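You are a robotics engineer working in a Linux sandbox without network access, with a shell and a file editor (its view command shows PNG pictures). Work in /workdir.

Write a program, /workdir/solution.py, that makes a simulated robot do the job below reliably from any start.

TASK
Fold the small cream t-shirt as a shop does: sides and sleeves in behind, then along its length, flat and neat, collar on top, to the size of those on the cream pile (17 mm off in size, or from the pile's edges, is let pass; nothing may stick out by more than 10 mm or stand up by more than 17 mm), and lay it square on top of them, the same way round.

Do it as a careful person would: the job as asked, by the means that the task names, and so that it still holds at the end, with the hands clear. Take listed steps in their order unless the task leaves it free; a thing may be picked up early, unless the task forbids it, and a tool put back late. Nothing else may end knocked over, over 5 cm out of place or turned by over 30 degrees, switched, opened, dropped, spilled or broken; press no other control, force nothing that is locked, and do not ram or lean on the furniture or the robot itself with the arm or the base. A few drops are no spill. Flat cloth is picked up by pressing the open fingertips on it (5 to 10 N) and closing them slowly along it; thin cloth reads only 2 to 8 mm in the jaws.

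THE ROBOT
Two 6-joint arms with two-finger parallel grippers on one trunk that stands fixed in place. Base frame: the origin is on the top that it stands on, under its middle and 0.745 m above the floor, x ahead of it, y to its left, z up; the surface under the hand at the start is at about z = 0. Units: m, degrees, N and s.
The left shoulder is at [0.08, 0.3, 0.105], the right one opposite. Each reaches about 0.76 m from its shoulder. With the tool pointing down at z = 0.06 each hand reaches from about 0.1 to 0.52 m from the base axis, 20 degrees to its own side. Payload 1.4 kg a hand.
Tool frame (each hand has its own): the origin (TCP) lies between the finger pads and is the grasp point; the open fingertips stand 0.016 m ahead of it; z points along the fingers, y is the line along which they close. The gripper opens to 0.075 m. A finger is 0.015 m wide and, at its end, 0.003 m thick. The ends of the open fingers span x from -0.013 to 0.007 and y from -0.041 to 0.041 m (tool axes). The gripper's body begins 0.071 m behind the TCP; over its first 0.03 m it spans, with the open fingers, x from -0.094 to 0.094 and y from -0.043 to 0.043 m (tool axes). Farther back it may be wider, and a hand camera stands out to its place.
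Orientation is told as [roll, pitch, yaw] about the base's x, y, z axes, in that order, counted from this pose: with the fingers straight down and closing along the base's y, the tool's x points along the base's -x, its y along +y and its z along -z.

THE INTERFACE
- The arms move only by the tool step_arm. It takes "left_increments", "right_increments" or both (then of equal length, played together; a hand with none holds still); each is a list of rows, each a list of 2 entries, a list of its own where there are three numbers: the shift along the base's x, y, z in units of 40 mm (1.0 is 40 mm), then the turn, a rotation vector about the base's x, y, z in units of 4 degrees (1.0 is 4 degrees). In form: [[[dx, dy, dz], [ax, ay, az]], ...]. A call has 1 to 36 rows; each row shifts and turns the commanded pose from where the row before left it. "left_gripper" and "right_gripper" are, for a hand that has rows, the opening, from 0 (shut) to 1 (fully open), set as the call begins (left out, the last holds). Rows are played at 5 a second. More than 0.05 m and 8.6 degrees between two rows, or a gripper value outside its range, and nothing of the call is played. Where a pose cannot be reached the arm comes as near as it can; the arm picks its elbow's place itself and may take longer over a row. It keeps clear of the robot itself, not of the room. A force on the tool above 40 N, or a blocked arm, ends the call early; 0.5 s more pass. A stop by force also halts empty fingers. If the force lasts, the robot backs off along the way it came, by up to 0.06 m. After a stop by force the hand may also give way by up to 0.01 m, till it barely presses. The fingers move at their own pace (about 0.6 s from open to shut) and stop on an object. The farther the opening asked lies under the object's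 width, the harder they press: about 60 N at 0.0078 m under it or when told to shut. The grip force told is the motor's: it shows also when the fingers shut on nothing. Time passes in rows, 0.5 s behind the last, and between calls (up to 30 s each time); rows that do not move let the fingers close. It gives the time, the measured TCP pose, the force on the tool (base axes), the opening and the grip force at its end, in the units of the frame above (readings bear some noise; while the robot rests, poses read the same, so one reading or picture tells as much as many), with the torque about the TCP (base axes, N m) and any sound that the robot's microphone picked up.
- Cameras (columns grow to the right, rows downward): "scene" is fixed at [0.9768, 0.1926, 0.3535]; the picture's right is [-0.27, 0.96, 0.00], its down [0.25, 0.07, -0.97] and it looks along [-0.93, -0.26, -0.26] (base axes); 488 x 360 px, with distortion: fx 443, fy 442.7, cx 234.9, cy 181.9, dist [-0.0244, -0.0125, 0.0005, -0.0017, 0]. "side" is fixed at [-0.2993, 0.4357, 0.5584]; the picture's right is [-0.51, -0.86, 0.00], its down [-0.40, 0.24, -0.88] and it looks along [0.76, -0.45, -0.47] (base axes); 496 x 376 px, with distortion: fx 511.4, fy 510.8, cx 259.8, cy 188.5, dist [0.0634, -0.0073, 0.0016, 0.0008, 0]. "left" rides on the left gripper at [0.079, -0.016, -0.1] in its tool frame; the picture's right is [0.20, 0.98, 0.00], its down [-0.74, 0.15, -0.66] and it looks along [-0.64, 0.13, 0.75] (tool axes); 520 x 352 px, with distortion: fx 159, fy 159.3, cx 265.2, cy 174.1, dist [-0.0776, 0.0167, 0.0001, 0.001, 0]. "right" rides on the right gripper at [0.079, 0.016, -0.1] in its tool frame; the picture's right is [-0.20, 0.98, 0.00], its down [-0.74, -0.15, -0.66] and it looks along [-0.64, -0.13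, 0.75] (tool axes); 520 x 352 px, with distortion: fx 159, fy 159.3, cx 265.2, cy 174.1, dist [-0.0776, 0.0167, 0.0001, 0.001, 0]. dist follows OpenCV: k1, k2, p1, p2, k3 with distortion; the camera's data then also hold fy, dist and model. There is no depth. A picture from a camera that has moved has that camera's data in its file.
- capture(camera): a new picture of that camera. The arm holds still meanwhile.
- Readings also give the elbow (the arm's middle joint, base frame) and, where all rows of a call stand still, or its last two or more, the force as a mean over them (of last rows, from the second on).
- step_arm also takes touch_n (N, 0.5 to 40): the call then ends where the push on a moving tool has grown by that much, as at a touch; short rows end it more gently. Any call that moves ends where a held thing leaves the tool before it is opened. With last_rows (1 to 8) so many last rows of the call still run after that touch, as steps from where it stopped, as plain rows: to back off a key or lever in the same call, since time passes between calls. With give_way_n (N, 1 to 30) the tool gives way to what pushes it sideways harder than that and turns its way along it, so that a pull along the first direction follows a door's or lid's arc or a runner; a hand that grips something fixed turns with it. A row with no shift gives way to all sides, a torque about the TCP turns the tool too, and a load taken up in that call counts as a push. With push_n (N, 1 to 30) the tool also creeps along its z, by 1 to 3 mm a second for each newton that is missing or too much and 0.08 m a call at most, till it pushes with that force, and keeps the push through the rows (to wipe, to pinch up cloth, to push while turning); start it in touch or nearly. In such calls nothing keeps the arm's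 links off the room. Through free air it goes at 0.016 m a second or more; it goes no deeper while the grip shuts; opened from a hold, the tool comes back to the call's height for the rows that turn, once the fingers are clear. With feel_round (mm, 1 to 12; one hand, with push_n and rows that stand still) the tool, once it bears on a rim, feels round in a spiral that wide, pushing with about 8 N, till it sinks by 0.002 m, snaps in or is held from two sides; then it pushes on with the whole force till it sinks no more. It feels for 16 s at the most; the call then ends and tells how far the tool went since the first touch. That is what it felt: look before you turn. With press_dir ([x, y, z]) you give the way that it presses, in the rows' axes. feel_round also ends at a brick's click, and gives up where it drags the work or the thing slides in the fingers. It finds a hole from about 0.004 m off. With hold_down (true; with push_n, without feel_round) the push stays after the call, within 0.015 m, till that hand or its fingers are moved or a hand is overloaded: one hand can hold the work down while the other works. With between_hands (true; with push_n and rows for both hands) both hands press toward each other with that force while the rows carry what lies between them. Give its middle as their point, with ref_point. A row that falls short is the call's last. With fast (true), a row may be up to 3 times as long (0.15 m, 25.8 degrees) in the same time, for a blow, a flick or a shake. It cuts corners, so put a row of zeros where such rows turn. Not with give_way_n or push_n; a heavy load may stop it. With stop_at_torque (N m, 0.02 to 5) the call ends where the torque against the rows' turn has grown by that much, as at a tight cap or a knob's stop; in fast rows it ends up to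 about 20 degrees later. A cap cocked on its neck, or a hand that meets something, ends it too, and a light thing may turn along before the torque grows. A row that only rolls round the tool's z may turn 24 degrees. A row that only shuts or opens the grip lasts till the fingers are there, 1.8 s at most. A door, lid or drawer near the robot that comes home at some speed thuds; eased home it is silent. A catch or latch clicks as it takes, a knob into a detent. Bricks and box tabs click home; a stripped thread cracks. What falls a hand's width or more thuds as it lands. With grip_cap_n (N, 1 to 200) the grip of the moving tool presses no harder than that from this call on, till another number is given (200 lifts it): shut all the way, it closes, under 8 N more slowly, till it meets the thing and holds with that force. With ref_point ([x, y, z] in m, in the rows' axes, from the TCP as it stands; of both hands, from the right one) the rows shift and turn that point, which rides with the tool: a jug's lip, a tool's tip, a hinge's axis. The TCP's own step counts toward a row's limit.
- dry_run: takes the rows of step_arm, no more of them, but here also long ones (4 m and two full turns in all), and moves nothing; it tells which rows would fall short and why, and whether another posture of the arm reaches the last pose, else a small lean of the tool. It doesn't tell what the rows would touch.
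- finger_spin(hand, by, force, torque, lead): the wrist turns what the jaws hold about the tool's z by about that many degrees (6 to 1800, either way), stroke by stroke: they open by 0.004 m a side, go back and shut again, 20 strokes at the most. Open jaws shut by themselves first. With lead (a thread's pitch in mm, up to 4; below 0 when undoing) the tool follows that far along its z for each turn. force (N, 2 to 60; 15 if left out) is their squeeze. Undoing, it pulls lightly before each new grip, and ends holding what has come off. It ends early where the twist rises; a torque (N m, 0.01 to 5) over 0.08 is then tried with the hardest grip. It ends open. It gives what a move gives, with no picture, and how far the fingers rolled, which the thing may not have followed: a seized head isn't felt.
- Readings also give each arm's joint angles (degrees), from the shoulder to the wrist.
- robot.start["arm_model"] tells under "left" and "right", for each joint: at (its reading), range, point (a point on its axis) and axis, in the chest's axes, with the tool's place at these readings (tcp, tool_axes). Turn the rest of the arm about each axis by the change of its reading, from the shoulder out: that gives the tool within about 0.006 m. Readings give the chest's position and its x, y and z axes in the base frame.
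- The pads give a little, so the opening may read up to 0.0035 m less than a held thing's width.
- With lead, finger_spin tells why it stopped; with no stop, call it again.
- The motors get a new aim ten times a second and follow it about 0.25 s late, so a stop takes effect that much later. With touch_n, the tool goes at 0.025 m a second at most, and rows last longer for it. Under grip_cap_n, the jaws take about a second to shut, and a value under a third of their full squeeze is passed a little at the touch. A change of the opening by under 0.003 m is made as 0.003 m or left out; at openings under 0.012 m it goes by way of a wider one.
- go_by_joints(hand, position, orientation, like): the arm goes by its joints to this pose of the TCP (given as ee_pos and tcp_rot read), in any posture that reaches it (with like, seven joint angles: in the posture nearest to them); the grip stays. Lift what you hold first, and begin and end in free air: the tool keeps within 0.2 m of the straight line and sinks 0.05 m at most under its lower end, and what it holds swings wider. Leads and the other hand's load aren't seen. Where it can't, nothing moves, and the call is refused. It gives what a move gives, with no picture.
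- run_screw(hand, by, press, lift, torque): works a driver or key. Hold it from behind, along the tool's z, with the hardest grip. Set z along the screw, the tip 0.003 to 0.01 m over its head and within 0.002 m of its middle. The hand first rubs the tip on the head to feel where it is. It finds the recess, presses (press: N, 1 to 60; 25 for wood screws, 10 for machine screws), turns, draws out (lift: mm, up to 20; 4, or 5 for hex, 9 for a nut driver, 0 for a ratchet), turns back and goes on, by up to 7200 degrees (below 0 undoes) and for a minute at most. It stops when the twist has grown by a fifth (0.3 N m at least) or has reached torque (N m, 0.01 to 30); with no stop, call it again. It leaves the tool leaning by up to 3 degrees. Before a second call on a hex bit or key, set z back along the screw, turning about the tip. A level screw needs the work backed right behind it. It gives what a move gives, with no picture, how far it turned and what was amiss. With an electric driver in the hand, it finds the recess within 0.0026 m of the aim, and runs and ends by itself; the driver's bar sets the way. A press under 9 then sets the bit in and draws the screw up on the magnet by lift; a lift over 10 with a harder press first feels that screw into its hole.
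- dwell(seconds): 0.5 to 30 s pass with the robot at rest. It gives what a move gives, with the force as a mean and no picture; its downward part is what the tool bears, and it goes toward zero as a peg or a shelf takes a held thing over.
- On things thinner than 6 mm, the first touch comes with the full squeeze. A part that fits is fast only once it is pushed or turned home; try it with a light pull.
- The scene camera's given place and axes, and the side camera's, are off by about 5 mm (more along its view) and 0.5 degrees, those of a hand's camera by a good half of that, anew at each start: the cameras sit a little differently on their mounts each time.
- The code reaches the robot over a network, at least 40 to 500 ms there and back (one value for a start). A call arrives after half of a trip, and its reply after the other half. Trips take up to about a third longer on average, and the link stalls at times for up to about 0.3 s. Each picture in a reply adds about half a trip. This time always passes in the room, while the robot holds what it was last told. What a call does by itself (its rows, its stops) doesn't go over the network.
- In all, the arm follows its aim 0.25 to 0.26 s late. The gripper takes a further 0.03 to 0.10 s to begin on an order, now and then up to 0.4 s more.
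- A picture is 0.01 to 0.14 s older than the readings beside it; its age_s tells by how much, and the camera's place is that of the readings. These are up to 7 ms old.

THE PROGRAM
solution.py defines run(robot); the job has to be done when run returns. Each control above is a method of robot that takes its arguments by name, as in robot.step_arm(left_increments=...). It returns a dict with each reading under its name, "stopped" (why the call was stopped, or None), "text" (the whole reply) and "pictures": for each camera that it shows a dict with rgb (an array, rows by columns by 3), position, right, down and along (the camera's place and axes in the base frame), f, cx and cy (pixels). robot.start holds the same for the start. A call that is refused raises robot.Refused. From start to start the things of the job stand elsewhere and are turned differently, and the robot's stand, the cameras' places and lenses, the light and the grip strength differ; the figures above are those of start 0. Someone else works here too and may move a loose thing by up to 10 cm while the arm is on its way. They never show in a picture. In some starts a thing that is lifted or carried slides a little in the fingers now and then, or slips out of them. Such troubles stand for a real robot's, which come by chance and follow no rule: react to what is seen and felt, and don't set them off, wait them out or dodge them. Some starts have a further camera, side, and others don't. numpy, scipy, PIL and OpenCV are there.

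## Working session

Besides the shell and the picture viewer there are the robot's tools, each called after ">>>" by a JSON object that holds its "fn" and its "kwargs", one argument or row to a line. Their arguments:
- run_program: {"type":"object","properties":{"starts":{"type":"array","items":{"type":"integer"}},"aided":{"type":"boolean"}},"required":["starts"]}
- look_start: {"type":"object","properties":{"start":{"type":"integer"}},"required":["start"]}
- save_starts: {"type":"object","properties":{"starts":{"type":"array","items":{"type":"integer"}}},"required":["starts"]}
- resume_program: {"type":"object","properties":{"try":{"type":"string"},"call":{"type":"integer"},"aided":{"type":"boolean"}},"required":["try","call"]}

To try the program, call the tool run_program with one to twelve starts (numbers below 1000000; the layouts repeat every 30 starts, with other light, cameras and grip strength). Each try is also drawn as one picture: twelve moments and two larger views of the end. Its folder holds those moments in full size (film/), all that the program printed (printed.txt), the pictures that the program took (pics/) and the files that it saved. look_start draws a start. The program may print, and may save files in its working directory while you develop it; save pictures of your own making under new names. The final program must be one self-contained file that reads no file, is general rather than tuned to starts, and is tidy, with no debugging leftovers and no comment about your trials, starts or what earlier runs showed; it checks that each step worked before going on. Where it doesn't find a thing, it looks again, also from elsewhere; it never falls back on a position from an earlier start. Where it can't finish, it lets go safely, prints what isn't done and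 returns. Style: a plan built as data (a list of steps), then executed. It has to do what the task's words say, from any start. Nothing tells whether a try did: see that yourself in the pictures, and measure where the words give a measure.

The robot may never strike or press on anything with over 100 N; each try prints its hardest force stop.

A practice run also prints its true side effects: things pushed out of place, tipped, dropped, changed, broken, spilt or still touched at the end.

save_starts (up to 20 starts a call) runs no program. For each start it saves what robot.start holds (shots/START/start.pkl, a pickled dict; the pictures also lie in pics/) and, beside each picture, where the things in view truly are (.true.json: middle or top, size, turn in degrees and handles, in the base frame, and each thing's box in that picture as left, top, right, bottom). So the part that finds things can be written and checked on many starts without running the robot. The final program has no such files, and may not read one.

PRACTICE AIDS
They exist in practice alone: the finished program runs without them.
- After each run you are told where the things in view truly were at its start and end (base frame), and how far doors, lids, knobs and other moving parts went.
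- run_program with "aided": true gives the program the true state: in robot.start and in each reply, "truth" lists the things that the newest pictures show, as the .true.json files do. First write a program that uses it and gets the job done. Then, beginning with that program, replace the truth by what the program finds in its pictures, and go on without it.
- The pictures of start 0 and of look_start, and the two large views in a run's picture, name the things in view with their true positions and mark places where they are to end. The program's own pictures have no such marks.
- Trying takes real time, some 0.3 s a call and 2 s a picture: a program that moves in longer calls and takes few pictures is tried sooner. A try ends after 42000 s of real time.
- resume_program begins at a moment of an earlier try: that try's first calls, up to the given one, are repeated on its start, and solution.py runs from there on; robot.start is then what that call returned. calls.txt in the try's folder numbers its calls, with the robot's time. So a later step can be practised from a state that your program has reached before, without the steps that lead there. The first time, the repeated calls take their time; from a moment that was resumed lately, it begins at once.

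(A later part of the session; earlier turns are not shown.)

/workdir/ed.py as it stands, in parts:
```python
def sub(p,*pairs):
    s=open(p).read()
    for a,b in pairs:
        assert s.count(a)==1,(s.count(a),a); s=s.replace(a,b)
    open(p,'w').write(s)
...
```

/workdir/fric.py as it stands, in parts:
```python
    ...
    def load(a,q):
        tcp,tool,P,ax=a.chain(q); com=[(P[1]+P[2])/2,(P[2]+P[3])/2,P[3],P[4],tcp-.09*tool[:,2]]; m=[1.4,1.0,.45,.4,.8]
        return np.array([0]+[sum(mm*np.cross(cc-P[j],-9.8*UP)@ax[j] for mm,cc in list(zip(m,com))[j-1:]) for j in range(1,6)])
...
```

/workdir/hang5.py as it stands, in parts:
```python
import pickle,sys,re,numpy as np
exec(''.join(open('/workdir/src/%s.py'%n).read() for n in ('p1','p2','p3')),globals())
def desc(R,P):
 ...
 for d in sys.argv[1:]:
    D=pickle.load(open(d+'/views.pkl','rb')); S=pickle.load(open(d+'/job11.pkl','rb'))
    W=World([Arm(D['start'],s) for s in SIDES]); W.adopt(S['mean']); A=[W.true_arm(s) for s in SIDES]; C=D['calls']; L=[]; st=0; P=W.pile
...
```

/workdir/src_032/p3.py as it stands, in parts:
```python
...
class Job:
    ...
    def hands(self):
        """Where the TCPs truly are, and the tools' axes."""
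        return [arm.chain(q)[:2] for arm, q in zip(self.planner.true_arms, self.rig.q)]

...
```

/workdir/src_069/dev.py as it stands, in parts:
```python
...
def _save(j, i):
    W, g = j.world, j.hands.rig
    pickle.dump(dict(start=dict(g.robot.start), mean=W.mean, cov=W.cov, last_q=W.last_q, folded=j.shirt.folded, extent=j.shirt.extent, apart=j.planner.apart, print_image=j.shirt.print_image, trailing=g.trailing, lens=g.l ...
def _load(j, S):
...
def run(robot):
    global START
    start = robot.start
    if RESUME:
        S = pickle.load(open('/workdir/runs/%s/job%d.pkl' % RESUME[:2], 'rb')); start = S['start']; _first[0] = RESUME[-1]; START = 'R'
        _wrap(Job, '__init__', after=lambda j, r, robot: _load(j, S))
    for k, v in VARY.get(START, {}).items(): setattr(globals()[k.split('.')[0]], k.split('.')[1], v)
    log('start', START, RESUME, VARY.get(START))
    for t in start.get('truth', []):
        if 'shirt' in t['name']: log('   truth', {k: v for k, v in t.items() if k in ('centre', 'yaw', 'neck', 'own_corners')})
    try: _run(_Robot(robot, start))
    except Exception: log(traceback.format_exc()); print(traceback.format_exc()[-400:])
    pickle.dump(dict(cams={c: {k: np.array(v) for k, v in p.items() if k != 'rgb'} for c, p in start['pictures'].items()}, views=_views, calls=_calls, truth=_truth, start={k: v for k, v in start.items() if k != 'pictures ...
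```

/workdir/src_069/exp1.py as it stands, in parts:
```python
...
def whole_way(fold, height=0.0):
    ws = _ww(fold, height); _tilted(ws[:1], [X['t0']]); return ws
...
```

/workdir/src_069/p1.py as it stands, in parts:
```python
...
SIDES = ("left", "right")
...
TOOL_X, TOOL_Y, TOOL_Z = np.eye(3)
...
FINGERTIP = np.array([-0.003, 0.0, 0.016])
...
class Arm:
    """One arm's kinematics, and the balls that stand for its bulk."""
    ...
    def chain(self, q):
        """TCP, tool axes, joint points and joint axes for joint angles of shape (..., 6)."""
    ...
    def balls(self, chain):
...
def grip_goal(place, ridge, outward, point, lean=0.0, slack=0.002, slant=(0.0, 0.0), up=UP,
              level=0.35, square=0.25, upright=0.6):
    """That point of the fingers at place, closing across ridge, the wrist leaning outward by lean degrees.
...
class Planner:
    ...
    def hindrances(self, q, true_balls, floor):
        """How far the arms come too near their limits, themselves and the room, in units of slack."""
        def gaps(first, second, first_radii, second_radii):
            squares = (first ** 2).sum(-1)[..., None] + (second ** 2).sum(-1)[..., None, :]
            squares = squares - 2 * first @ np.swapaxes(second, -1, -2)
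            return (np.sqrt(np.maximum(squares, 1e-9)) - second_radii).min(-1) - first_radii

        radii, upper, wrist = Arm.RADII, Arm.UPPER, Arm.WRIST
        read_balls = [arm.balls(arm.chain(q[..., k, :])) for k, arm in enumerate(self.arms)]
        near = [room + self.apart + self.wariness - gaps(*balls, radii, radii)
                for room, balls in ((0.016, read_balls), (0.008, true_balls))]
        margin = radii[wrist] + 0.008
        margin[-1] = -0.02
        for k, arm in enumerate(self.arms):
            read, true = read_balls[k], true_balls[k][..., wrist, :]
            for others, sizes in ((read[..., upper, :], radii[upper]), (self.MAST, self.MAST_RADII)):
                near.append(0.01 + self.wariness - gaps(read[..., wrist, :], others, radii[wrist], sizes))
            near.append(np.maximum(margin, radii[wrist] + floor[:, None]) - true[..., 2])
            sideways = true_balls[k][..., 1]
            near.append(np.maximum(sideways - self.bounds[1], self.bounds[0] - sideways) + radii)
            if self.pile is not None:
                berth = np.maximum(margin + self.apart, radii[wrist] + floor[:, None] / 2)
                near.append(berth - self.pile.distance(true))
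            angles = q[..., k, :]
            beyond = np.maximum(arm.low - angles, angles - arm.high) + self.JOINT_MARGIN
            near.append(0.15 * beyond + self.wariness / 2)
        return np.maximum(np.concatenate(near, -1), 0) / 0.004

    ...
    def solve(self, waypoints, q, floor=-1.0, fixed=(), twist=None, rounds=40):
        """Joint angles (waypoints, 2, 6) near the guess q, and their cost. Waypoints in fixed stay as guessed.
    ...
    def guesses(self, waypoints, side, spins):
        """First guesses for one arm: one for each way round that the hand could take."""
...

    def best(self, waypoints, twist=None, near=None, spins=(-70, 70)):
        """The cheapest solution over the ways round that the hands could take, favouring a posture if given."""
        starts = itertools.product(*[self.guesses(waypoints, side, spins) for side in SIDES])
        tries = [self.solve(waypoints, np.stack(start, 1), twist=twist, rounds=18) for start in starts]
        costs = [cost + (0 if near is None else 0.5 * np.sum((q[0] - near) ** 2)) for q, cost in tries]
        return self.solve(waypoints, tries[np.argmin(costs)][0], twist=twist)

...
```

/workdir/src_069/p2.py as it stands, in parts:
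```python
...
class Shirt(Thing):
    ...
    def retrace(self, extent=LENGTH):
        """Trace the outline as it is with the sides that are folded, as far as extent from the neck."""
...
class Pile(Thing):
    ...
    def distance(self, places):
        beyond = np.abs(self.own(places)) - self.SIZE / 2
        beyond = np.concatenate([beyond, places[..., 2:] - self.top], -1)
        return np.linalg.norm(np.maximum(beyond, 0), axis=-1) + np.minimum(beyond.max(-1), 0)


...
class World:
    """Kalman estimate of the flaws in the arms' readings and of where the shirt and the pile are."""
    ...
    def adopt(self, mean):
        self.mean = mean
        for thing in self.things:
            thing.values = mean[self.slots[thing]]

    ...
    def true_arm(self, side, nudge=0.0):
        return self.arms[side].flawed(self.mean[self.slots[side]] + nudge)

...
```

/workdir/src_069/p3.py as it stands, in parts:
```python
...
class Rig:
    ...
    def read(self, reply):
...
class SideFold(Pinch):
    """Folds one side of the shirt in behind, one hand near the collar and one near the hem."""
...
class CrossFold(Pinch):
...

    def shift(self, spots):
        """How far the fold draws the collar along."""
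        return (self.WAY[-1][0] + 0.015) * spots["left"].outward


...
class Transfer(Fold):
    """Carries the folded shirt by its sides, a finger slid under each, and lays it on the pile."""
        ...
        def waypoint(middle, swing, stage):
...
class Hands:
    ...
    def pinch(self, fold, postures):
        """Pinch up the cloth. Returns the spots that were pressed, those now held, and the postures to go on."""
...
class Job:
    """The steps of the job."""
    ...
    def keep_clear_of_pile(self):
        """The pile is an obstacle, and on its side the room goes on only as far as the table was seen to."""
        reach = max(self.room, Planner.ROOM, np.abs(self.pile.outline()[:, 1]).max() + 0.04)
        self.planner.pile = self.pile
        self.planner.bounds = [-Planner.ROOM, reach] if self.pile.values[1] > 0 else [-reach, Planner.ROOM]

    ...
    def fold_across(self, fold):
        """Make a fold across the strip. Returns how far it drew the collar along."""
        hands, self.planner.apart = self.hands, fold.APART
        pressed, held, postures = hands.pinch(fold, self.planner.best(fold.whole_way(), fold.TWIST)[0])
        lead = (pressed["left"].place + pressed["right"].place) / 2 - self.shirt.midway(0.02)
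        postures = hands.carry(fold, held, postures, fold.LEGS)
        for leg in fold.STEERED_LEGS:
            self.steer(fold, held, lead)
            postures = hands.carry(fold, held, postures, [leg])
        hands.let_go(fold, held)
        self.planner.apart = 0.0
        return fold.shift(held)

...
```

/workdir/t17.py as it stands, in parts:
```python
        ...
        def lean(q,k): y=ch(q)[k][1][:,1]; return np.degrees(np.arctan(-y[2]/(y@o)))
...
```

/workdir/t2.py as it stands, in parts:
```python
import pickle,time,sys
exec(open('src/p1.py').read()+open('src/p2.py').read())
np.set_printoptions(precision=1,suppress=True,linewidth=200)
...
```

View /workdir/runs/069_start316/film.png

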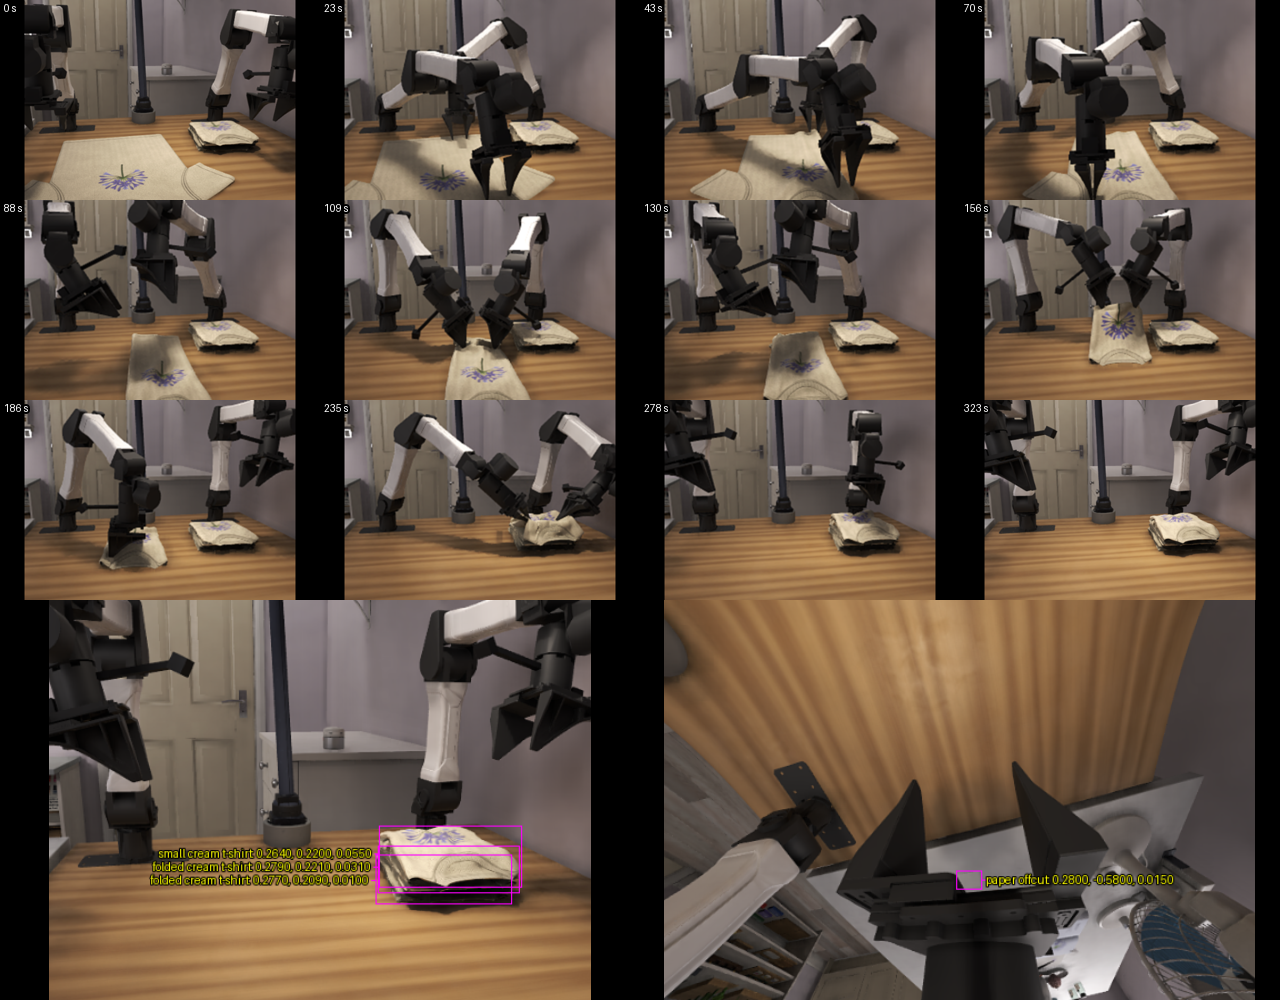

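```bash
cd /workdir && export OMP_NUM_THREADS=1 OPENBLAS_NUM_THREADS=1 && cat hang5.py | head -20; cat > lean.py <<'E'
# lean.py runs -> at the cross folds' presses: lean of each hand, tip height, lowest body ball, gap between the hands
import sys,pickle,glob,numpy as np
exec(''.join(open('/workdir/src/%s.py'%n).read() for n in ('p1','p2','p3')),globals())
for d in sys.argv[1:]:
    D=pickle.load(open(d+'/views.pkl','rb')); out=d[5:].replace('_start','s')
    for step,nxt in ((5,7),(7,9)):
        try: S=pickle.load(open(d+'/job%d.pkl'%nxt,'rb'))
        except Exception: continue
        arms=[Arm(S['start'],s) for s in SIDES]; W=World(arms); W.adopt(S['mean']); T=[W.true_arm(s) for s in SIDES]
        C=[c for c in D['calls'] if c['k'].get('opening')==0.0 and c['k'].get('push_n')==7.0]
        if len(C)<4: continue
        c=C[2 if step==5 else -1]; B=[]
        out+=' |'
        for k in (0,1):
            ch=T[k].chain(c['q1'][k]); b=arms[k].balls(ch); B.append(b); low=(b[:,2]-Arm.RADII)[13:24]; tool=ch[1]
            out+=' x%3.0f y%3.0f tip%3.0f low%3.0f(%d) pile%3.0f;'%(np.degrees(np.arcsin(tool[2,0])),np.degrees(np.arcsin(tool[2,1])),(ch[0]+tool@FINGERTIP)[2]*1e3,low.min()*1e3,low.argmin()+13,(W.pile.distance(b)-Arm.RADII)[13:].min()*1e3)
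        G=np.linalg.norm(B[0][:,None]-B[1],axis=-1)-Arm.RADII-Arm.RADII[:,None]; out+=' gap%3.0f%s'%(G.min()*1e3,tuple(map(int,np.unravel_index(G.argmin(),G.shape))))
    print(out)
E
python lean.py runs/070_start* runs/067_start* runs/065_start*
```

```text
import pickle,sys,re,numpy as np
exec(''.join(open('/workdir/src/%s.py'%n).read() for n in ('p1','p2','p3')),globals())
def desc(R,P):
    o=[]
    for r in R:
        y=r[:,1]*np.sign(r[2,1]); o.append('tilt%3.0f lean%3.0f sl%3.0f'%(np.degrees(np.arctan2(y@P.along,y[2])),np.degrees(np.arctan2(y[2],abs(y@P.across))),np.degrees(np.arcsin(r[:,2]@P.along))))
    return ' / '.join(o)
if __name__=='__main__':
 for d in sys.argv[1:]:
    D=pickle.load(open(d+'/views.pkl','rb')); S=pickle.load(open(d+'/job11.pkl','rb'))
    W=World([Arm(D['start'],s) for s in SIDES]); W.adopt(S['mean']); A=[W.true_arm(s) for s in SIDES]; C=D['calls']; L=[]; st=0; P=W.pile
    for l in open(d+'/log.txt'):
        if l.startswith('=='): st=int(l.split()[1])
        if re.match(r't\d+ w',l): L.append((st,l))
    num=lambda l,k,n:np.array(re.findall(r'-?\d+\.\d*',l.split(k)[1])[:n],float)
    I=[k for k,c in enumerate(C) if L[k][0]==10 and 'path' in c and num(L[k][1],'gap',2).max()<15]
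    T=[]; go=False
    for n,tag,t in D['truth']:
        X=[x for x in t if 'neck' in x]; go|=tag=='grip'
        if go and tag=='held': T.append(X[0] if X else None)
070s302 | x 24 y -2 tip  4 low 27(17) pile268; x-19 y -2 tip  8 low 64(21) pile 81; gap 23(23, 14) | x 27 y -1 tip  3 low 21(17) pile243; x-18 y -1 tip  9 low 66(21) pile 63; gap 27(23, 14)
070s308 | x 22 y -2 tip  2 low 29(17) pile 94; x-27 y -2 tip  7 low 60(21) pile259; gap 21(23, 17) | x 26 y -2 tip  4 low 23(17) pile 95; x-23 y -1 tip  5 low 60(21) pile260; gap 26(23, 13)
070s316 | x 16 y -3 tip  2 low 39(17) pile -2; x 43 y -1 tip 15 low  1(18) pile174; gap 25(23, 23) | x-32 y  1 tip  7 low 49(23) pile  8; x-44 y -2 tip 11 low 20(23) pile162; gap 27(17, 17)
067s270 | x-48 y  4 tip 13 low 11(23) pile229; x-33 y -2 tip  6 low 44(23) pile  7; gap 37(17, 17) | x-36 y  1 tip 10 low 41(23) pile204; x-32 y -1 tip  8 low 49(23) pile 10; gap 27(17, 17)
067s272 | x 25 y -1 tip  4 low 27(17) pile266; x-20 y -2 tip  8 low 63(21) pile 72; gap 28(23, 17) | x 23 y -2 tip  5 low 30(17) pile243; x-16 y -1 tip  8 low 65(21) pile 65; gap 22(23, 14)
067s273 | x-38 y  1 tip 12 low 38(23) pile 41; x-41 y -2 tip  8 low 26(23) pile237; gap 20(18, 18) | x-39 y  2 tip 11 low 35(23) pile 66; x-36 y -1 tip  6 low 37(23) pile259; gap 24(18, 18)
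067s274 | x 17 y -1 tip  7 low 43(17) pile  8; x-23 y -0 tip  5 low 60(21) pile163; gap 18(23, 13) | x 20 y -1 tip  8 low 39(17) pile 17; x-20 y -1 tip  4 low 60(21) pile173; gap 16(23, 13)
067s282 | x-31 y  1 tip 10 low 54(23) pile277; x-35 y -1 tip  8 low 41(23) pile 47; gap 19(17, 17) | x-32 y  1 tip 10 low 51(23) pile283; x-33 y -1 tip  7 low 46(23) pile 64; gap 17(17, 17)
067s285 | x 20 y -1 tip  5 low 35(17) pile280; x-19 y  0 tip  9 low 66(20) pile 87; gap 20(23, 14) | x 24 y -1 tip  2 low 26(17) pile277; x-21 y -1 tip 10 low 65(21) pile 80; gap 24(23, 14)
067s290 | x-43 y  2 tip 10 low 22(23) pile166; x-32 y -1 tip  9 low 50(23) pile  9; gap 33(17, 17) | x 29 y -1 tip  3 low 17(17) pile146; x-23 y -1 tip  9 low 64(21) pile 32; gap 28(23, 17)
067s299 | x-37 y  3 tip 10 low 37(23) pile164; x-32 y -3 tip  7 low 47(23) pile  6; gap 22(17, 17) | x-34 y  1 tip  8 low 45(23) pile160; x-32 y -1 tip  5 low 46(23) pile  5; gap 20(18, 18)
065s180 | x-19 y  1 tip  6 low 63(21) pile216; x 16 y  2 tip  9 low 47(17) pile 51; gap 24(13, 23) | x-28 y  2 tip  9 low 59(23) pile222; x-32 y -2 tip 11 low 52(23) pile 17; gap 21(17, 17)
065s181 | x-29 y  2 tip 11 low 60(23) pile 20; x-43 y -1 tip  9 low 22(23) pile178; gap 17(17, 17) | x-27 y  2 tip 11 low 63(21) pile 24; x-43 y -2 tip 12 low 24(23) pile172; gap 15(17, 17)
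065s182 | x 24 y -2 tip  4 low 28(17) pile274; x-20 y -2 tip  6 low 61(21) pile 83; gap 28(23, 14) | x 26 y -2 tip  5 low 24(17) pile247; x-16 y -1 tip  7 low 64(21) pile 72; gap 23(23, 14)
065s190 | x 24 y -3 tip  4 low 28(17) pile 80; x-27 y -1 tip 10 low 63(21) pile243; gap 22(23, 17) | x 26 y -2 tip  5 low 24(17) pile101; x-23 y -2 tip  9 low 63(21) pile253; gap 26(23, 13)
065s191 | x 29 y -2 tip  3 low 17(17) pile 48; x-29 y -1 tip 12 low 62(23) pile218; gap 25(23, 17) | x-19 y  2 tip  8 low 64(21) pile 58; x 30 y  2 tip 12 low 23(17) pile236; gap 21(13, 23)
065s192 | x-32 y  2 tip 11 low 52(23) pile297; x-35 y -1 tip  7 low 39(23) pile 57; gap 30(17, 17) | x-33 y  1 tip 10 low 49(23) pile297; x-35 y -1 tip  7 low 42(23) pile 69; gap 27(17, 17)
065s195 | x-31 y  2 tip 10 low 53(23) pile281; x-36 y -2 tip  9 low 40(23) pile 63; gap 17(17, 17) | x 26 y -1 tip  5 low 26(17) pile284; x-17 y -1 tip  6 low 63(21) pile 90; gap 20(23, 14)
065s197 | x-18 y  1 tip  8 low 64(21) pile 43; x 36 y  3 tip  3 low  3(17) pile176; gap 31(13, 23) | x-36 y  2 tip 13 low 45(23) pile 15; x-39 y -0 tip  7 low 32(23) pile180; gap 19(17, 17)
065s199 | x-24 y  1 tip 10 low 64(21) pile 30; x 30 y  2 tip  7 low 20(17) pile205; gap 26(13, 23) | x 20 y -3 tip  7 low 37(17) pile  9; x-25 y -1 tip  9 low 63(21) pile181; gap 25(23, 14)
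065s200 | x-43 y  2 tip 11 low 23(23) pile166; x-33 y -1 tip  7 low 46(23) pile  6; gap 34(17, 17) | x 26 y -1 tip  6 low 25(17) pile150; x-22 y -1 tip  6 low 61(21) pile 32; gap 25(23, 13)
065s208 | x-27 y  1 tip  9 low 62(21) pile 48; x 23 y  2 tip  7 low 32(17) pile238; gap 22(17, 23) | x-37 y  1 tip 11 low 40(23) pile 22; x-32 y -2 tip  9 low 50(23) pile235; gap 17(17, 17)
065s209 | x 39 y -1 tip  6 low  1(17) pile176; x-12 y  2 tip  3 low 60(20) pile 44; gap 25(20, 23) | x-40 y  2 tip 11 low 31(23) pile166; x-32 y -1 tip  7 low 49(23) pile  7; gap 21(18, 18)
```

```bash
cd /workdir && export OMP_NUM_THREADS=1 OPENBLAS_NUM_THREADS=1 && nproc && cat > cross.py <<'E'
# cross.py srcdir runs -> planned cross folds from the saved states
import sys,pickle,glob,numpy as np
exec(''.join(open('/workdir/%s/%s.py'%(sys.argv[1],n)).read() for n in ('p1','p2','p3')),globals())
def job(d,i):
    S=pickle.load(open(d+'/job%d.pkl'%i,'rb'))
    class R: start=S['start']
    j=Job(R); W,g=j.world,j.hands.rig
    W.adopt(S['mean']); W.cov,W.last_q,j.shirt.folded,j.shirt.print_image=(S[k] for k in ('cov','last_q','folded','print_image'))
    j.room=S['room']; j.shirt.retrace(S['extent']); g.read(S['reply']); j.planner.true_arms=[W.true_arm(s) for s in SIDES]; j.keep_clear_of_pile(); j.work=j.packet if S['packed'] else j.shirt
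    return j
if __name__=='__main__':
  for d in sys.argv[2:]:
    out=d[5:].replace('_start','s')
    for step,F in ((5,HemTuck),(7,HalfFold)):
        j=job(d,step); f=F(j.shirt); j.planner.apart=f.APART; q,c=j.planner.best(f.whole_way(),f.TWIST); B=[]; out+=' | c%3.0f'%c
        for k in (0,1):
            ch=j.planner.true_arms[k].chain(q[0,k]); b=j.planner.arms[k].balls(ch); B.append(b); low=(b[:,2]-Arm.RADII)[13:24]
            out+=' x%3.0f low%3.0f'%(np.degrees(np.arcsin(ch[1][2,0])),low.min()*1e3)
        G=np.linalg.norm(B[0][:,None]-B[1],axis=-1)-Arm.RADII-Arm.RADII[:,None]; out+=' pile%3.0f gap%3.0f'%(min((j.pile.distance(b)-Arm.RADII)[13:25].min() for b in B)*1e3,G.min()*1e3)
    print(out,flush=True)
E
export PYTHONPATH=/workdir; python - <<'E'
from ed import *
sub('src/p1.py',('''        margin = radii[wrist] + 0.008
''','''        margin = radii[wrist] + 0.008 + self.apart
'''),('np.maximum(margin + self.apart, radii','np.maximum(margin, radii'))
E
R="runs/070_start316 runs/065_start197 runs/065_start209 runs/067_start270 runs/067_start290 runs/067_start274 runs/067_start299 runs/065_start181 runs/065_start191 runs/065_start199 runs/065_start200 runs/070_start302"; python cross.py src_069 $R > /tmp/o1 & python cross.py src $R > /tmp/o2; wait; paste -d'\n' /tmp/o1 /tmp/o2
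```

```text
1Traceback (most recent call last):
  File "/workdir/cross.py", line 3, in <module>
    exec(''.join(open('/workdir/%s/%s.py'%(sys.argv[1],n)).read() for n in ('p1','p2','p3')),globals())
    ~~~~^^^^^^^^^^^^^^^^^^^^^^^^^^^^^^^^^^^^^^^^^^^^^^^^^^^^^^^^^^^^^^^^^^^^^^^^^^^^^^^^^^^^^^^^^^^^^^^
  File "<string>", line 17, in <module>
ModuleNotFoundError: No module named 'cv2'
Traceback (most recent call last):
  File "/workdir/cross.py", line 3, in <module>
    exec(''.join(open('/workdir/%s/%s.py'%(sys.argv[1],n)).read() for n in ('p1','p2','p3')),globals())
    ~~~~^^^^^^^^^^^^^^^^^^^^^^^^^^^^^^^^^^^^^^^^^^^^^^^^^^^^^^^^^^^^^^^^^^^^^^^^^^^^^^^^^^^^^^^^^^^^^^^
  File "<string>", line 17, in <module>
ModuleNotFoundError: No module named 'cv2'
```

```bash
cd /workdir && export OMP_NUM_THREADS=1 OPENBLAS_NUM_THREADS=1; R="runs/070_start316 runs/065_start197 runs/065_start209 runs/067_start270 runs/067_start290 runs/067_start274 runs/067_start299 runs/065_start181 runs/065_start191 runs/065_start199 runs/065_start200 runs/070_start302"; time python cross.py src_069 $R > /tmp/o1 ; python cross.py src $R > /tmp/o2; paste -d'\n' /tmp/o1 /tmp/o2
```

```text
070s316 | c 44 x 11 low 56 x 40 low  3 pile 15 gap 16 | c 29 x-28 low 61 x-41 low 27 pile 20 gap 33
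070s316 | c 68 x 13 low 53 x 36 low 10 pile 12 gap 11 | c 29 x-28 low 61 x-41 low 27 pile 20 gap 33
065s197 | c 27 x-15 low 66 x 30 low 21 pile 49 gap 27 | c 28 x-30 low 55 x-37 low 38 pile 20 gap 25
065s197 | c 27 x-15 low 66 x 30 low 21 pile 49 gap 27 | c 83 x -5 low 68 x-45 low 17 pile 77 gap 16
065s209 | c 33 x 34 low 13 x-11 low 67 pile 50 gap 21 | c 43 x-40 low 30 x-27 low 61 pile 19 gap 30
065s209 | c 33 x-40 low 28 x-28 low 61 pile 19 gap 31 | c 43 x-40 low 30 x-27 low 61 pile 19 gap 30
067s270 | c 40 x-47 low 10 x-30 low 56 pile 19 gap 41 | c 47 x-40 low 29 x-28 low 58 pile 19 gap 39
067s270 | c 42 x-44 low 18 x-31 low 53 pile 16 gap 38 | c 47 x-40 low 29 x-28 low 58 pile 19 gap 39
067s290 | c 36 x-42 low 23 x-28 low 59 pile 19 gap 33 | c 33 x 24 low 32 x-22 low 64 pile 34 gap 33
067s290 | c 36 x-42 low 23 x-28 low 59 pile 19 gap 33 | c 33 x 24 low 32 x-22 low 64 pile 34 gap 33
067s274 | c 23 x 13 low 53 x-23 low 63 pile 16 gap 21 | c 22 x 15 low 49 x-20 low 65 pile 19 gap 23
067s274 | c 21 x 13 low 53 x-22 low 64 pile 16 gap 20 | c 22 x 15 low 49 x-20 low 65 pile 19 gap 23
067s299 | c 32 x-38 low 33 x-28 low 61 pile 19 gap 30 | c 39 x-34 low 45 x-28 low 61 pile 20 gap 26
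067s299 | c 32 x-38 low 33 x-28 low 61 pile 19 gap 30 | c 39 x-34 low 45 x-28 low 61 pile 20 gap 26
065s181 | c 24 x-26 low 62 x-37 low 36 pile 25 gap 25 | c 27 x-26 low 62 x-39 low 30 pile 25 gap 25
065s181 | c 24 x-26 low 62 x-37 low 36 pile 25 gap 25 | c 27 x-26 low 62 x-39 low 30 pile 25 gap 25
065s191 | c 18 x 23 low 34 x-24 low 63 pile 44 gap 28 | c 27 x-33 low 46 x-33 low 48 pile 20 gap 25
065s191 | c 18 x 23 low 34 x-24 low 63 pile 44 gap 28 | c 42 x-16 low 66 x 23 low 35 pile 63 gap 22
065s199 | c 20 x-20 low 65 x 24 low 34 pile 37 gap 23 | c 77 x 36 low 10 x-18 low 66 pile 12 gap 34
065s199 | c 20 x-20 low 65 x 24 low 34 pile 37 gap 23 | c 76 x 27 low 27 x-21 low 65 pile 12 gap 36
065s200 | c 34 x-40 low 29 x-28 low 59 pile 19 gap 34 | c 33 x 22 low 37 x-21 low 64 pile 34 gap 30
065s200 | c 34 x-40 low 29 x-28 low 59 pile 19 gap 34 | c 33 x 22 low 37 x-21 low 64 pile 34 gap 30
070s302 | c 21 x 21 low 38 x-19 low 65 pile 77 gap 29 | c 29 x 22 low 36 x-17 low 66 pile 64 gap 23
070s302 | c 21 x 21 low 38 x-19 low 65 pile 77 gap 29 | c 29 x 22 low 36 x-17 low 66 pile 64 gap 23
real	0m10.163s
user	0m9.354s
sys	0m0.792s
```

```bash
cd /workdir && export OMP_NUM_THREADS=1 OPENBLAS_NUM_THREADS=1; cat > cross2.py <<'E'
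import sys; sys.argv.insert(1,'src')
from cross import *
for spec in sys.argv[2:]:
    d,step=spec.split(':'); d='runs/'+d.replace('s','_start'); step=int(step); F={5:HemTuck,7:HalfFold}[step]
    j=job(d,step); f=F(j.shirt); P=j.planner; P.apart=f.APART; wp=f.whole_way(); print(spec)
    for mode in ('plain','lean'):
      out=''
      for start in itertools.product(*[P.guesses(wp,s,(-70,70)) for s in SIDES]):
        q=np.stack(start,1)
        if mode=='lean':
            w2=[{s:g._replace(aims=[g.aims[0],g.aims[1],(TOOL_Z,g.aims[2][1],-.55*sg,.1),g.aims[3]]) for (s,g),sg in zip(w.items(),(1,-1))} for w in wp]
            q=P.solve(w2,q,twist=f.TWIST,rounds=18)[0]
        q,c=P.solve(wp,q,twist=f.TWIST,rounds=18); q,c2=P.solve(wp,q,twist=f.TWIST,rounds=80)
        out+=' | %4.0f>%3.0f'%(c,c2)+''.join(' x%3.0f r%4.0f'%(np.degrees(np.arcsin(P.true_arms[k].chain(q[0,k])[1][2,0])),np.degrees(q[0,k,5])) for k in (0,1))
      print(mode[0],out)
E
python cross2.py 070s316:5 065s197:7 065s199:7 065s191:7 065s209:5 067s270:5
```

```text
070s316:5
p  |  174>172 x-46 r-107 x-20 r -76 |  135> 24 x-18 r -51 x 26 r 112 |  102> 76 x 10 r  96 x-44 r -40 |   77> 68 x 13 r 113 x 36 r 113
l  |   28> 28 x-28 r -52 x-41 r -46 |   24> 24 x-18 r -51 x 26 r 112 |  152>152 x 30 r  47 x-27 r -42 |  104>104 x 12 r 114 x 10 r 106
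065s197:7
p  |  108> 72 x -1 r -67 x-45 r -38 |  186> 28 x-30 r -61 x-37 r -45 |  104> 83 x -5 r -36 x-45 r -40 |  365>106 x -6 r 102 x 32 r  97
l  |   28> 28 x-30 r -61 x-37 r -45 |   28> 28 x-30 r -61 x-37 r -45 |   31> 31 x 21 r 100 x-26 r -41 |   31> 31 x 21 r 101 x-23 r -42
065s199:7
p  |  155>151 x-46 r -85 x-14 r -80 |  186>184 x-34 r -49 x 11 r   8 |   78> 76 x 27 r  74 x-21 r -52 |  164> 76 x 28 r  74 x-23 r -51
l  |   35> 35 x-27 r -51 x-42 r -55 |   39> 37 x-21 r -51 x 21 r 103 |   76> 76 x 28 r  74 x-24 r -53 |  100>100 x 31 r  72 x 30 r 101
065s191:7
p  |  112> 27 x-33 r -61 x-33 r -49 |   55> 42 x-16 r -55 x 23 r 106 |  134>128 x  5 r -12 x-45 r -44 |  146> 90 x -8 r 104 x 32 r 105
l  |   27> 27 x-33 r -61 x-33 r -49 |   42> 42 x-16 r -55 x 23 r 106 |   26> 26 x 26 r 105 x-22 r -47 |   55> 55 x 30 r 103 x 28 r 105
065s209:5
p  |   34> 33 x-40 r -55 x-28 r -67 |   98> 24 x-28 r -51 x 11 r 106 |  169>169 x-28 r  69 x-32 r -68 |   39> 33 x 31 r 112 x -8 r 102
l  |   33> 33 x-40 r -55 x-28 r -67 |   24> 24 x-28 r -51 x 11 r 106 |   25> 25 x 27 r 112 x-21 r -64 |   52> 52 x 34 r 112 x 17 r 106
067s270:5
p  |   42> 42 x-44 r -51 x-31 r -73 |  125>121 x-23 r -33 x  1 r  72 |  205>202 x -4 r  47 x-34 r -73 |   47> 46 x 32 r 113 x -6 r  96
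l  |   42> 42 x-44 r -51 x-31 r -73 |   23> 23 x-26 r -50 x 19 r 104 |  202>201 x -2 r  45 x-33 r -69 |   31> 31 x 31 r 112 x 31 r 102
```

```bash
cd /workdir && export OMP_NUM_THREADS=1 OPENBLAS_NUM_THREADS=1; python - <<'E'
from ed import *
sub('src/p1.py',('''    def best(self, waypoints, twist=None, near=None, spins=(-70, 70)):
        """The cheapest solution over the ways round that the hands could take, favouring a posture if given."""
        starts = itertools.product(*[self.guesses(waypoints, side, spins) for side in SIDES])
        tries = [self.solve(waypoints, np.stack(start, 1), twist=twist, rounds=18) for start in starts]
''','''    def best(self, waypoints, twist=None, near=None, spins=(-70, 70), draft=None):
        """The cheapest solution over the ways round that the hands could take, favouring a posture if given.

        draft are simpler waypoints to solve for first.
        """
        starts = [np.stack(q, 1) for q in itertools.product(*[self.guesses(waypoints, side, spins) for side in SIDES])]
        if draft:
            starts = [self.solve(draft, q, twist=twist, rounds=18)[0] for q in starts]
        tries = [self.solve(waypoints, q, twist=twist, rounds=18) for q in starts]
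'''))
sub('src/p3.py',('''    def shift(self, spots):
        """How far the fold draws''','''    def splayed_way(self):
        """The whole way with the hands leaning well apart, as a draft for planning."""
        spots = self.spots()
        return [{side: grip_goal(waypoint[side].place, *spots[side][1:], slant=(0.0, -0.55 * sign), upright=0.1)
                 for side, sign in zip(SIDES, (1, -1))} for waypoint in self.whole_way()]

    def shift(self, spots):
        """How far the fold draws'''),
('''        pressed, held, postures = hands.pinch(fold, self.planner.best(fold.whole_way(), fold.TWIST)[0])
''','''        postures = self.planner.best(fold.whole_way(), fold.TWIST, draft=fold.splayed_way())[0]
        pressed, held, postures = hands.pinch(fold, postures)
'''))
E
R=$(ls -d runs/070_start* runs/067_start* runs/065_start*); python cross.py src_069 $R > /tmp/o1 ; python cross.py src $R > /tmp/o2; paste -d'\n' /tmp/o1 /tmp/o2
```

```text
065s180 | c 20 x-16 low 66 x 12 low 54 pile 50 gap 24 | c 42 x-27 low 61 x-29 low 58 pile 20 gap 33
065s180 | c 20 x-16 low 66 x 12 low 54 pile 50 gap 24 | c 42 x-27 low 61 x-29 low 58 pile 20 gap 33
065s181 | c 24 x-26 low 62 x-37 low 36 pile 25 gap 25 | c 27 x-26 low 62 x-39 low 30 pile 25 gap 25
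065s181 | c 24 x-26 low 62 x-37 low 36 pile 25 gap 25 | c 27 x-26 low 62 x-39 low 30 pile 25 gap 25
065s182 | c 21 x 21 low 39 x-18 low 66 pile 85 gap 28 | c 29 x 21 low 38 x-16 low 66 pile 70 gap 24
065s182 | c 21 x 21 low 39 x-18 low 66 pile 85 gap 28 | c 29 x 21 low 38 x-16 low 66 pile 70 gap 24
065s190 | c 14 x 20 low 41 x-22 low 64 pile 71 gap 24 | c 19 x 23 low 35 x-20 low 65 pile 96 gap 25
065s190 | c 14 x 20 low 41 x-22 low 64 pile 71 gap 24 | c 19 x 23 low 34 x-20 low 65 pile 96 gap 25
065s191 | c 18 x 23 low 34 x-24 low 63 pile 44 gap 28 | c 27 x-33 low 46 x-33 low 48 pile 20 gap 25
065s191 | c 18 x 23 low 34 x-24 low 63 pile 44 gap 28 | c 42 x-16 low 66 x 23 low 35 pile 63 gap 22
065s192 | c 28 x-28 low 59 x-32 low 50 pile 58 gap 29 | c 40 x-30 low 54 x-32 low 50 pile 68 gap 34
065s192 | c 28 x-28 low 59 x-32 low 50 pile 58 gap 29 | c 40 x-30 low 54 x-32 low 50 pile 68 gap 34
065s195 | c 27 x-31 low 52 x-31 low 52 pile 65 gap 20 | c 30 x 21 low 39 x-18 low 66 pile 85 gap 28
065s195 | c 36 x-45 low 17 x  0 low 68 pile142 gap 17 | c 30 x 21 low 39 x-18 low 66 pile 85 gap 28
065s197 | c 27 x-15 low 66 x 30 low 21 pile 49 gap 27 | c 28 x-30 low 55 x-37 low 38 pile 20 gap 25
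065s197 | c 27 x-15 low 66 x 30 low 21 pile 49 gap 27 | c 83 x -5 low 68 x-45 low 17 pile 77 gap 16
065s199 | c 20 x-20 low 65 x 24 low 34 pile 37 gap 23 | c 77 x 36 low 10 x-18 low 66 pile 12 gap 34
065s199 | c 20 x-20 low 65 x 24 low 34 pile 37 gap 23 | c 76 x 27 low 27 x-21 low 65 pile 12 gap 36
065s200 | c 34 x-40 low 29 x-28 low 59 pile 19 gap 34 | c 33 x 22 low 37 x-21 low 64 pile 34 gap 30
065s200 | c 34 x-40 low 29 x-28 low 59 pile 19 gap 34 | c 33 x 22 low 37 x-21 low 64 pile 34 gap 30
065s208 | c 13 x-22 low 64 x 15 low 48 pile 55 gap 23 | c 44 x 24 low 33 x-16 low 66 pile 38 gap 32
065s208 | c 13 x-22 low 64 x 15 low 48 pile 55 gap 23 | c 24 x-31 low 53 x-30 low 56 pile 24 gap 24
065s209 | c 33 x 34 low 13 x-11 low 67 pile 50 gap 21 | c 43 x-40 low 30 x-27 low 61 pile 19 gap 30
065s209 | c 33 x-40 low 28 x-28 low 61 pile 19 gap 31 | c 43 x-40 low 30 x-27 low 61 pile 19 gap 30
067s270 | c 40 x-47 low 10 x-30 low 56 pile 19 gap 41 | c 47 x-40 low 29 x-28 low 58 pile 19 gap 39
067s270 | c 42 x-44 low 18 x-31 low 53 pile 16 gap 38 | c 47 x-40 low 29 x-28 low 58 pile 19 gap 39
067s272 | c 20 x 20 low 40 x-18 low 66 pile 74 gap 29 | c 29 x 21 low 39 x-15 low 66 pile 64 gap 24
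067s272 | c 20 x 20 low 40 x-18 low 66 pile 74 gap 29 | c 29 x 21 low 39 x-15 low 66 pile 64 gap 24
067s273 | c 57 x  4 low 67 x-50 low  4 pile130 gap 20 | c 30 x-35 low 43 x-33 low 47 pile 61 gap 27
067s273 | c 63 x -1 low 68 x-46 low 14 pile121 gap 16 | c 30 x-35 low 42 x-33 low 48 pile 61 gap 27
067s274 | c 23 x 13 low 53 x-23 low 63 pile 16 gap 21 | c 22 x 15 low 49 x-20 low 65 pile 19 gap 23
067s274 | c 21 x 13 low 53 x-22 low 64 pile 16 gap 20 | c 22 x 15 low 49 x-20 low 65 pile 19 gap 23
067s282 | c 28 x-29 low 57 x-31 low 53 pile 49 gap 22 | c 36 x-29 low 57 x-29 low 56 pile 62 gap 22
067s282 | c 28 x-29 low 57 x-31 low 53 pile 49 gap 22 | c 36 x-29 low 57 x-29 low 56 pile 62 gap 22
067s285 | c 18 x 18 low 43 x-22 low 64 pile 81 gap 27 | c 28 x 21 low 39 x-19 low 65 pile 79 gap 25
067s285 | c 18 x 18 low 43 x-22 low 64 pile 81 gap 27 | c 28 x 21 low 39 x-19 low 65 pile 79 gap 25
067s290 | c 36 x-42 low 23 x-28 low 59 pile 19 gap 33 | c 33 x 24 low 32 x-22 low 64 pile 34 gap 33
067s290 | c 36 x-42 low 23 x-28 low 59 pile 19 gap 33 | c 33 x 24 low 32 x-22 low 64 pile 34 gap 33
067s299 | c 32 x-38 low 33 x-28 low 61 pile 19 gap 30 | c 39 x-34 low 45 x-28 low 61 pile 20 gap 26
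067s299 | c 32 x-38 low 33 x-28 low 61 pile 19 gap 30 | c 39 x-34 low 45 x-28 low 61 pile 20 gap 26
070s302 | c 21 x 21 low 38 x-19 low 65 pile 77 gap 29 | c 29 x 22 low 36 x-17 low 66 pile 64 gap 23
070s302 | c 21 x 21 low 38 x-19 low 65 pile 77 gap 29 | c 29 x 22 low 36 x-17 low 66 pile 64 gap 23
070s308 | c 14 x 17 low 46 x-24 low 63 pile 87 gap 24 | c 22 x 23 low 36 x-19 low 65 pile 89 gap 27
070s308 | c 14 x 17 low 46 x-24 low 63 pile 87 gap 24 | c 22 x 22 low 36 x-20 low 65 pile 89 gap 27
070s316 | c 44 x 11 low 56 x 40 low  3 pile 15 gap 16 | c 29 x-28 low 61 x-41 low 27 pile 20 gap 33
070s316 | c 68 x 13 low 53 x 36 low 10 pile 12 gap 11 | c 29 x-28 low 61 x-41 low 27 pile 20 gap 33
```

```bash
cd /workdir && export OMP_NUM_THREADS=1 OPENBLAS_NUM_THREADS=1; diff -r src_069 src | grep '^[<>]' | cut -c1-140; cmp solution.py sol_069.py && echo "solution.py = 069"; sed -i 's/j.planner.best(f.whole_way(),f.TWIST); B/j.planner.best(f.whole_way(),f.TWIST,**(dict(draft=f.splayed_way()) if hasattr(f,"splayed_way") else {})); B/' cross.py; R=$(ls -d runs/070_start* runs/067_start* runs/065_start*); python cross.py src $R
```

```text
<         margin = radii[wrist] + 0.008
>         margin = radii[wrist] + 0.008 + self.apart
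<                 berth = np.maximum(margin + self.apart, radii[wrist] + floor[:, None] / 2)
>                 berth = np.maximum(margin, radii[wrist] + floor[:, None] / 2)
<     def best(self, waypoints, twist=None, near=None, spins=(-70, 70)):
<         """The cheapest solution over the ways round that the hands could take, favouring a posture if given."""
<         starts = itertools.product(*[self.guesses(waypoints, side, spins) for side in SIDES])
<         tries = [self.solve(waypoints, np.stack(start, 1), twist=twist, rounds=18) for start in starts]
>     def best(self, waypoints, twist=None, near=None, spins=(-70, 70), draft=None):
>         """The cheapest solution over the ways round that the hands could take, favouring a posture if given.
> 
>         draft are simpler waypoints to solve for first.
>         """
>         starts = [np.stack(q, 1) for q in itertools.product(*[self.guesses(waypoints, side, spins) for side in SIDES])]
>         if draft:
>             starts = [self.solve(draft, q, twist=twist, rounds=18)[0] for q in starts]
>         tries = [self.solve(waypoints, q, twist=twist, rounds=18) for q in starts]
>     def splayed_way(self):
>         """The whole way with the hands leaning well apart, as a draft for planning."""
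>         spots = self.spots()
>         return [{side: grip_goal(waypoint[side].place, *spots[side][1:], slant=(0.0, -0.55 * sign), upright=0.1)
>                  for side, sign in zip(SIDES, (1, -1))} for waypoint in self.whole_way()]
> 
<         pressed, held, postures = hands.pinch(fold, self.planner.best(fold.whole_way(), fold.TWIST)[0])
>         postures = self.planner.best(fold.whole_way(), fold.TWIST, draft=fold.splayed_way())[0]
>         pressed, held, postures = hands.pinch(fold, postures)
solution.py = 069
065s180 | c 20 x-16 low 66 x 12 low 54 pile 50 gap 24 | c 32 x-19 low 65 x 11 low 55 pile 40 gap 21
065s181 | c 24 x-27 low 62 x-37 low 37 pile 24 gap 25 | c 27 x-25 low 62 x-40 low 30 pile 26 gap 25
065s182 | c 18 x-17 low 66 x 24 low 34 pile 72 gap 24 | c 27 x-18 low 65 x 22 low 36 pile 44 gap 25
065s190 | c 16 x 19 low 41 x-22 low 64 pile 72 gap 24 | c 19 x 23 low 35 x-20 low 65 pile 96 gap 25
065s191 | c 18 x 23 low 35 x-24 low 63 pile 44 gap 28 | c 27 x-31 low 53 x-35 low 41 pile 26 gap 25
065s192 | c 20 x-19 low 65 x 19 low 43 pile102 gap 30 | c 30 x-19 low 65 x 18 low 43 pile104 gap 31
065s195 | c 16 x-18 low 65 x 19 low 42 pile 99 gap 19 | c 25 x-20 low 65 x 18 low 44 pile 88 gap 19
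065s197 | c 27 x-28 low 59 x-40 low 30 pile 20 gap 25 | c 28 x-30 low 55 x-37 low 38 pile 20 gap 25
065s199 | c 20 x-21 low 65 x 23 low 34 pile 37 gap 23 | c 34 x-28 low 60 x-41 low 25 pile 18 gap 34
065s200 | c 24 x 21 low 39 x-24 low 63 pile 30 gap 31 | c 33 x 22 low 37 x-21 low 65 pile 34 gap 30
065s208 | c 13 x-22 low 64 x 15 low 48 pile 55 gap 23 | c 24 x-30 low 54 x-30 low 55 pile 24 gap 24
065s209 | c 24 x-28 low 59 x 11 low 56 pile 14 gap 17 | c 32 x-28 low 60 x 11 low 56 pile 16 gap 16
067s270 | c 23 x-26 low 62 x 18 low 43 pile 32 gap 23 | c 34 x-26 low 62 x 13 low 52 pile 20 gap 20
067s272 | c 18 x-15 low 67 x 24 low 32 pile 61 gap 21 | c 27 x-16 low 66 x 22 low 36 pile 36 gap 21
067s273 | c 15 x 21 low 39 x-22 low 64 pile 61 gap 26 | c 23 x 21 low 39 x-21 low 64 pile 89 gap 27
067s274 | c 21 x 13 low 53 x-23 low 63 pile 16 gap 21 | c 21 x 15 low 49 x-20 low 65 pile 19 gap 24
067s282 | c 21 x 21 low 38 x-19 low 65 pile 79 gap 33 | c 29 x-21 low 65 x 21 low 39 pile 88 gap 33
067s285 | c 17 x-16 low 66 x 22 low 36 pile 92 gap 20 | c 25 x-19 low 65 x 21 low 39 pile 82 gap 19
067s290 | c 25 x 19 low 42 x-25 low 62 pile 26 gap 26 | c 33 x 24 low 32 x-22 low 64 pile 34 gap 33
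067s299 | c 24 x-28 low 59 x 11 low 56 pile 15 gap 17 | c 30 x-27 low 61 x 10 low 57 pile 18 gap 18
070s302 | c 18 x-15 low 67 x 24 low 32 pile 66 gap 21 | c 26 x-16 low 66 x 23 low 34 pile 41 gap 21
070s308 | c 14 x 17 low 46 x-24 low 63 pile 88 gap 24 | c 23 x-29 low 58 x-30 low 56 pile 62 gap 19
070s316 | c 24 x-18 low 66 x 26 low 30 pile 41 gap 31 | c 29 x-28 low 61 x-41 low 27 pile 20 gap 33
```

```bash
cd /workdir && export OMP_NUM_THREADS=1 OPENBLAS_NUM_THREADS=1; cat > cross3.py <<'E'
import sys; sys.argv.insert(1,'src')
from cross import *
rng=np.random.default_rng(0)
def deep(P,wp,tw,spins,n):
    best=1e9
    for i in range(n):
        q=np.stack([P.guesses(wp,s,[rng.choice(spins)])[0]+np.radians([8,8,8,25,30,25])*rng.standard_normal(6) for s in SIDES],1)
        best=min(best,P.solve(wp,q,twist=tw,rounds=50)[1])
    return best
def worst(P,q):
    balls=[a.balls(a.chain(q[:,k])) for k,a in enumerate(P.true_arms)]; return P.hindrances(q,balls,np.full(len(q),-1.)).max()*4
for d in sys.argv[2:]:
    out=d[5:].replace('_start','s'); j=job(d,3); P=j.planner
    for order in (SIDES,SIDES[::-1]):
        f=SideFold(j.shirt,-j.shirt.folded[0],order); wp=f.whole_way(); q,c=P.best(wp,f.TWIST); out+=' | %4.0f v%2.0f (%4.0f)'%(c,worst(P,q),deep(P,wp,f.TWIST,[-70,70],8))
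    j=job(d,10); P=j.planner; f=Transfer(j.packet,j.pile); wp=f.whole_way(); q,c=P.best(wp,f.TWIST,spins=[0]); out+=' || T %4.0f v%2.0f (%4.0f)'%(c,worst(P,q),deep(P,wp,f.TWIST,[0],3))
    print(out,flush=True)
E
time python cross3.py $(ls -d runs/070_start* runs/067_start* runs/065_start*)
```

```text
065s180 |   22 v 0 (  22) |   14 v 0 (  14) || T   87 v 1 (  87)
065s181 |  107 v30 ( 107) |   19 v 0 (  21) || T   38 v 4 (  38)
065s182 |   18 v 0 (  18) |   15 v 1 (  15) || T   66 v 1 (  66)
065s190 |   23 v 1 (  23) |   16 v 0 (  16) || T   85 v 8 (  85)
065s191 |   22 v 0 (  22) |   16 v 0 (  16) || T   77 v 3 (  77)
065s192 |   20 v 0 (  20) |   15 v 1 (  15) || T  126 v 2 ( 126)
065s195 |   18 v 0 (  18) |   14 v 1 (  14) || T  112 v 2 ( 112)
065s197 |   21 v 0 (  21) |   17 v 0 (  17) || T   45 v 2 (  45)
065s199 |   21 v 0 (  21) |   16 v 0 (  16) || T   53 v 3 (  53)
065s200 |   22 v 0 (  22) |   14 v 1 (  14) || T   42 v 1 (  42)
065s208 |   21 v 0 (  21) |   18 v 1 (  18) || T   69 v 1 (  69)
065s209 |   19 v 0 (  19) |   14 v 1 (  14) || T   55 v 1 (  55)
067s270 |   21 v 1 (  21) |   15 v 0 (  15) || T   75 v 1 (  75)
067s272 |   18 v 0 (  18) |   15 v 1 (  15) || T   67 v 2 ( 348)
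067s273 |   22 v 0 (  22) |   17 v 0 (  17) || T   71 v 4 (  71)
067s274 |   23 v 1 (  23) |   16 v 0 (  16) || T   32 v 2 (  32)
067s282 |   20 v 0 (  20) |   15 v 1 (  15) || T  124 v 2 ( 124)
067s285 |   18 v 0 (  18) |   14 v 1 (  14) || T  110 v 2 ( 110)
067s290 |   22 v 0 (  22) |   14 v 1 (  14) || T   49 v 1 (  49)
067s299 |   19 v 0 (  19) |   14 v 1 (  14) || T   73 v 1 (  73)
070s302 |   18 v 0 (  18) |   14 v 1 (  14) || T   66 v 1 (  66)
070s308 |   22 v 0 (  22) |   16 v 0 (  16) || T   79 v 6 (  79)
070s316 |   26 v 3 (  26) |   16 v 0 (  16) || T   28 v 0 (  28)
real	1m11.789s
user	1m9.760s
sys	0m1.685s
```

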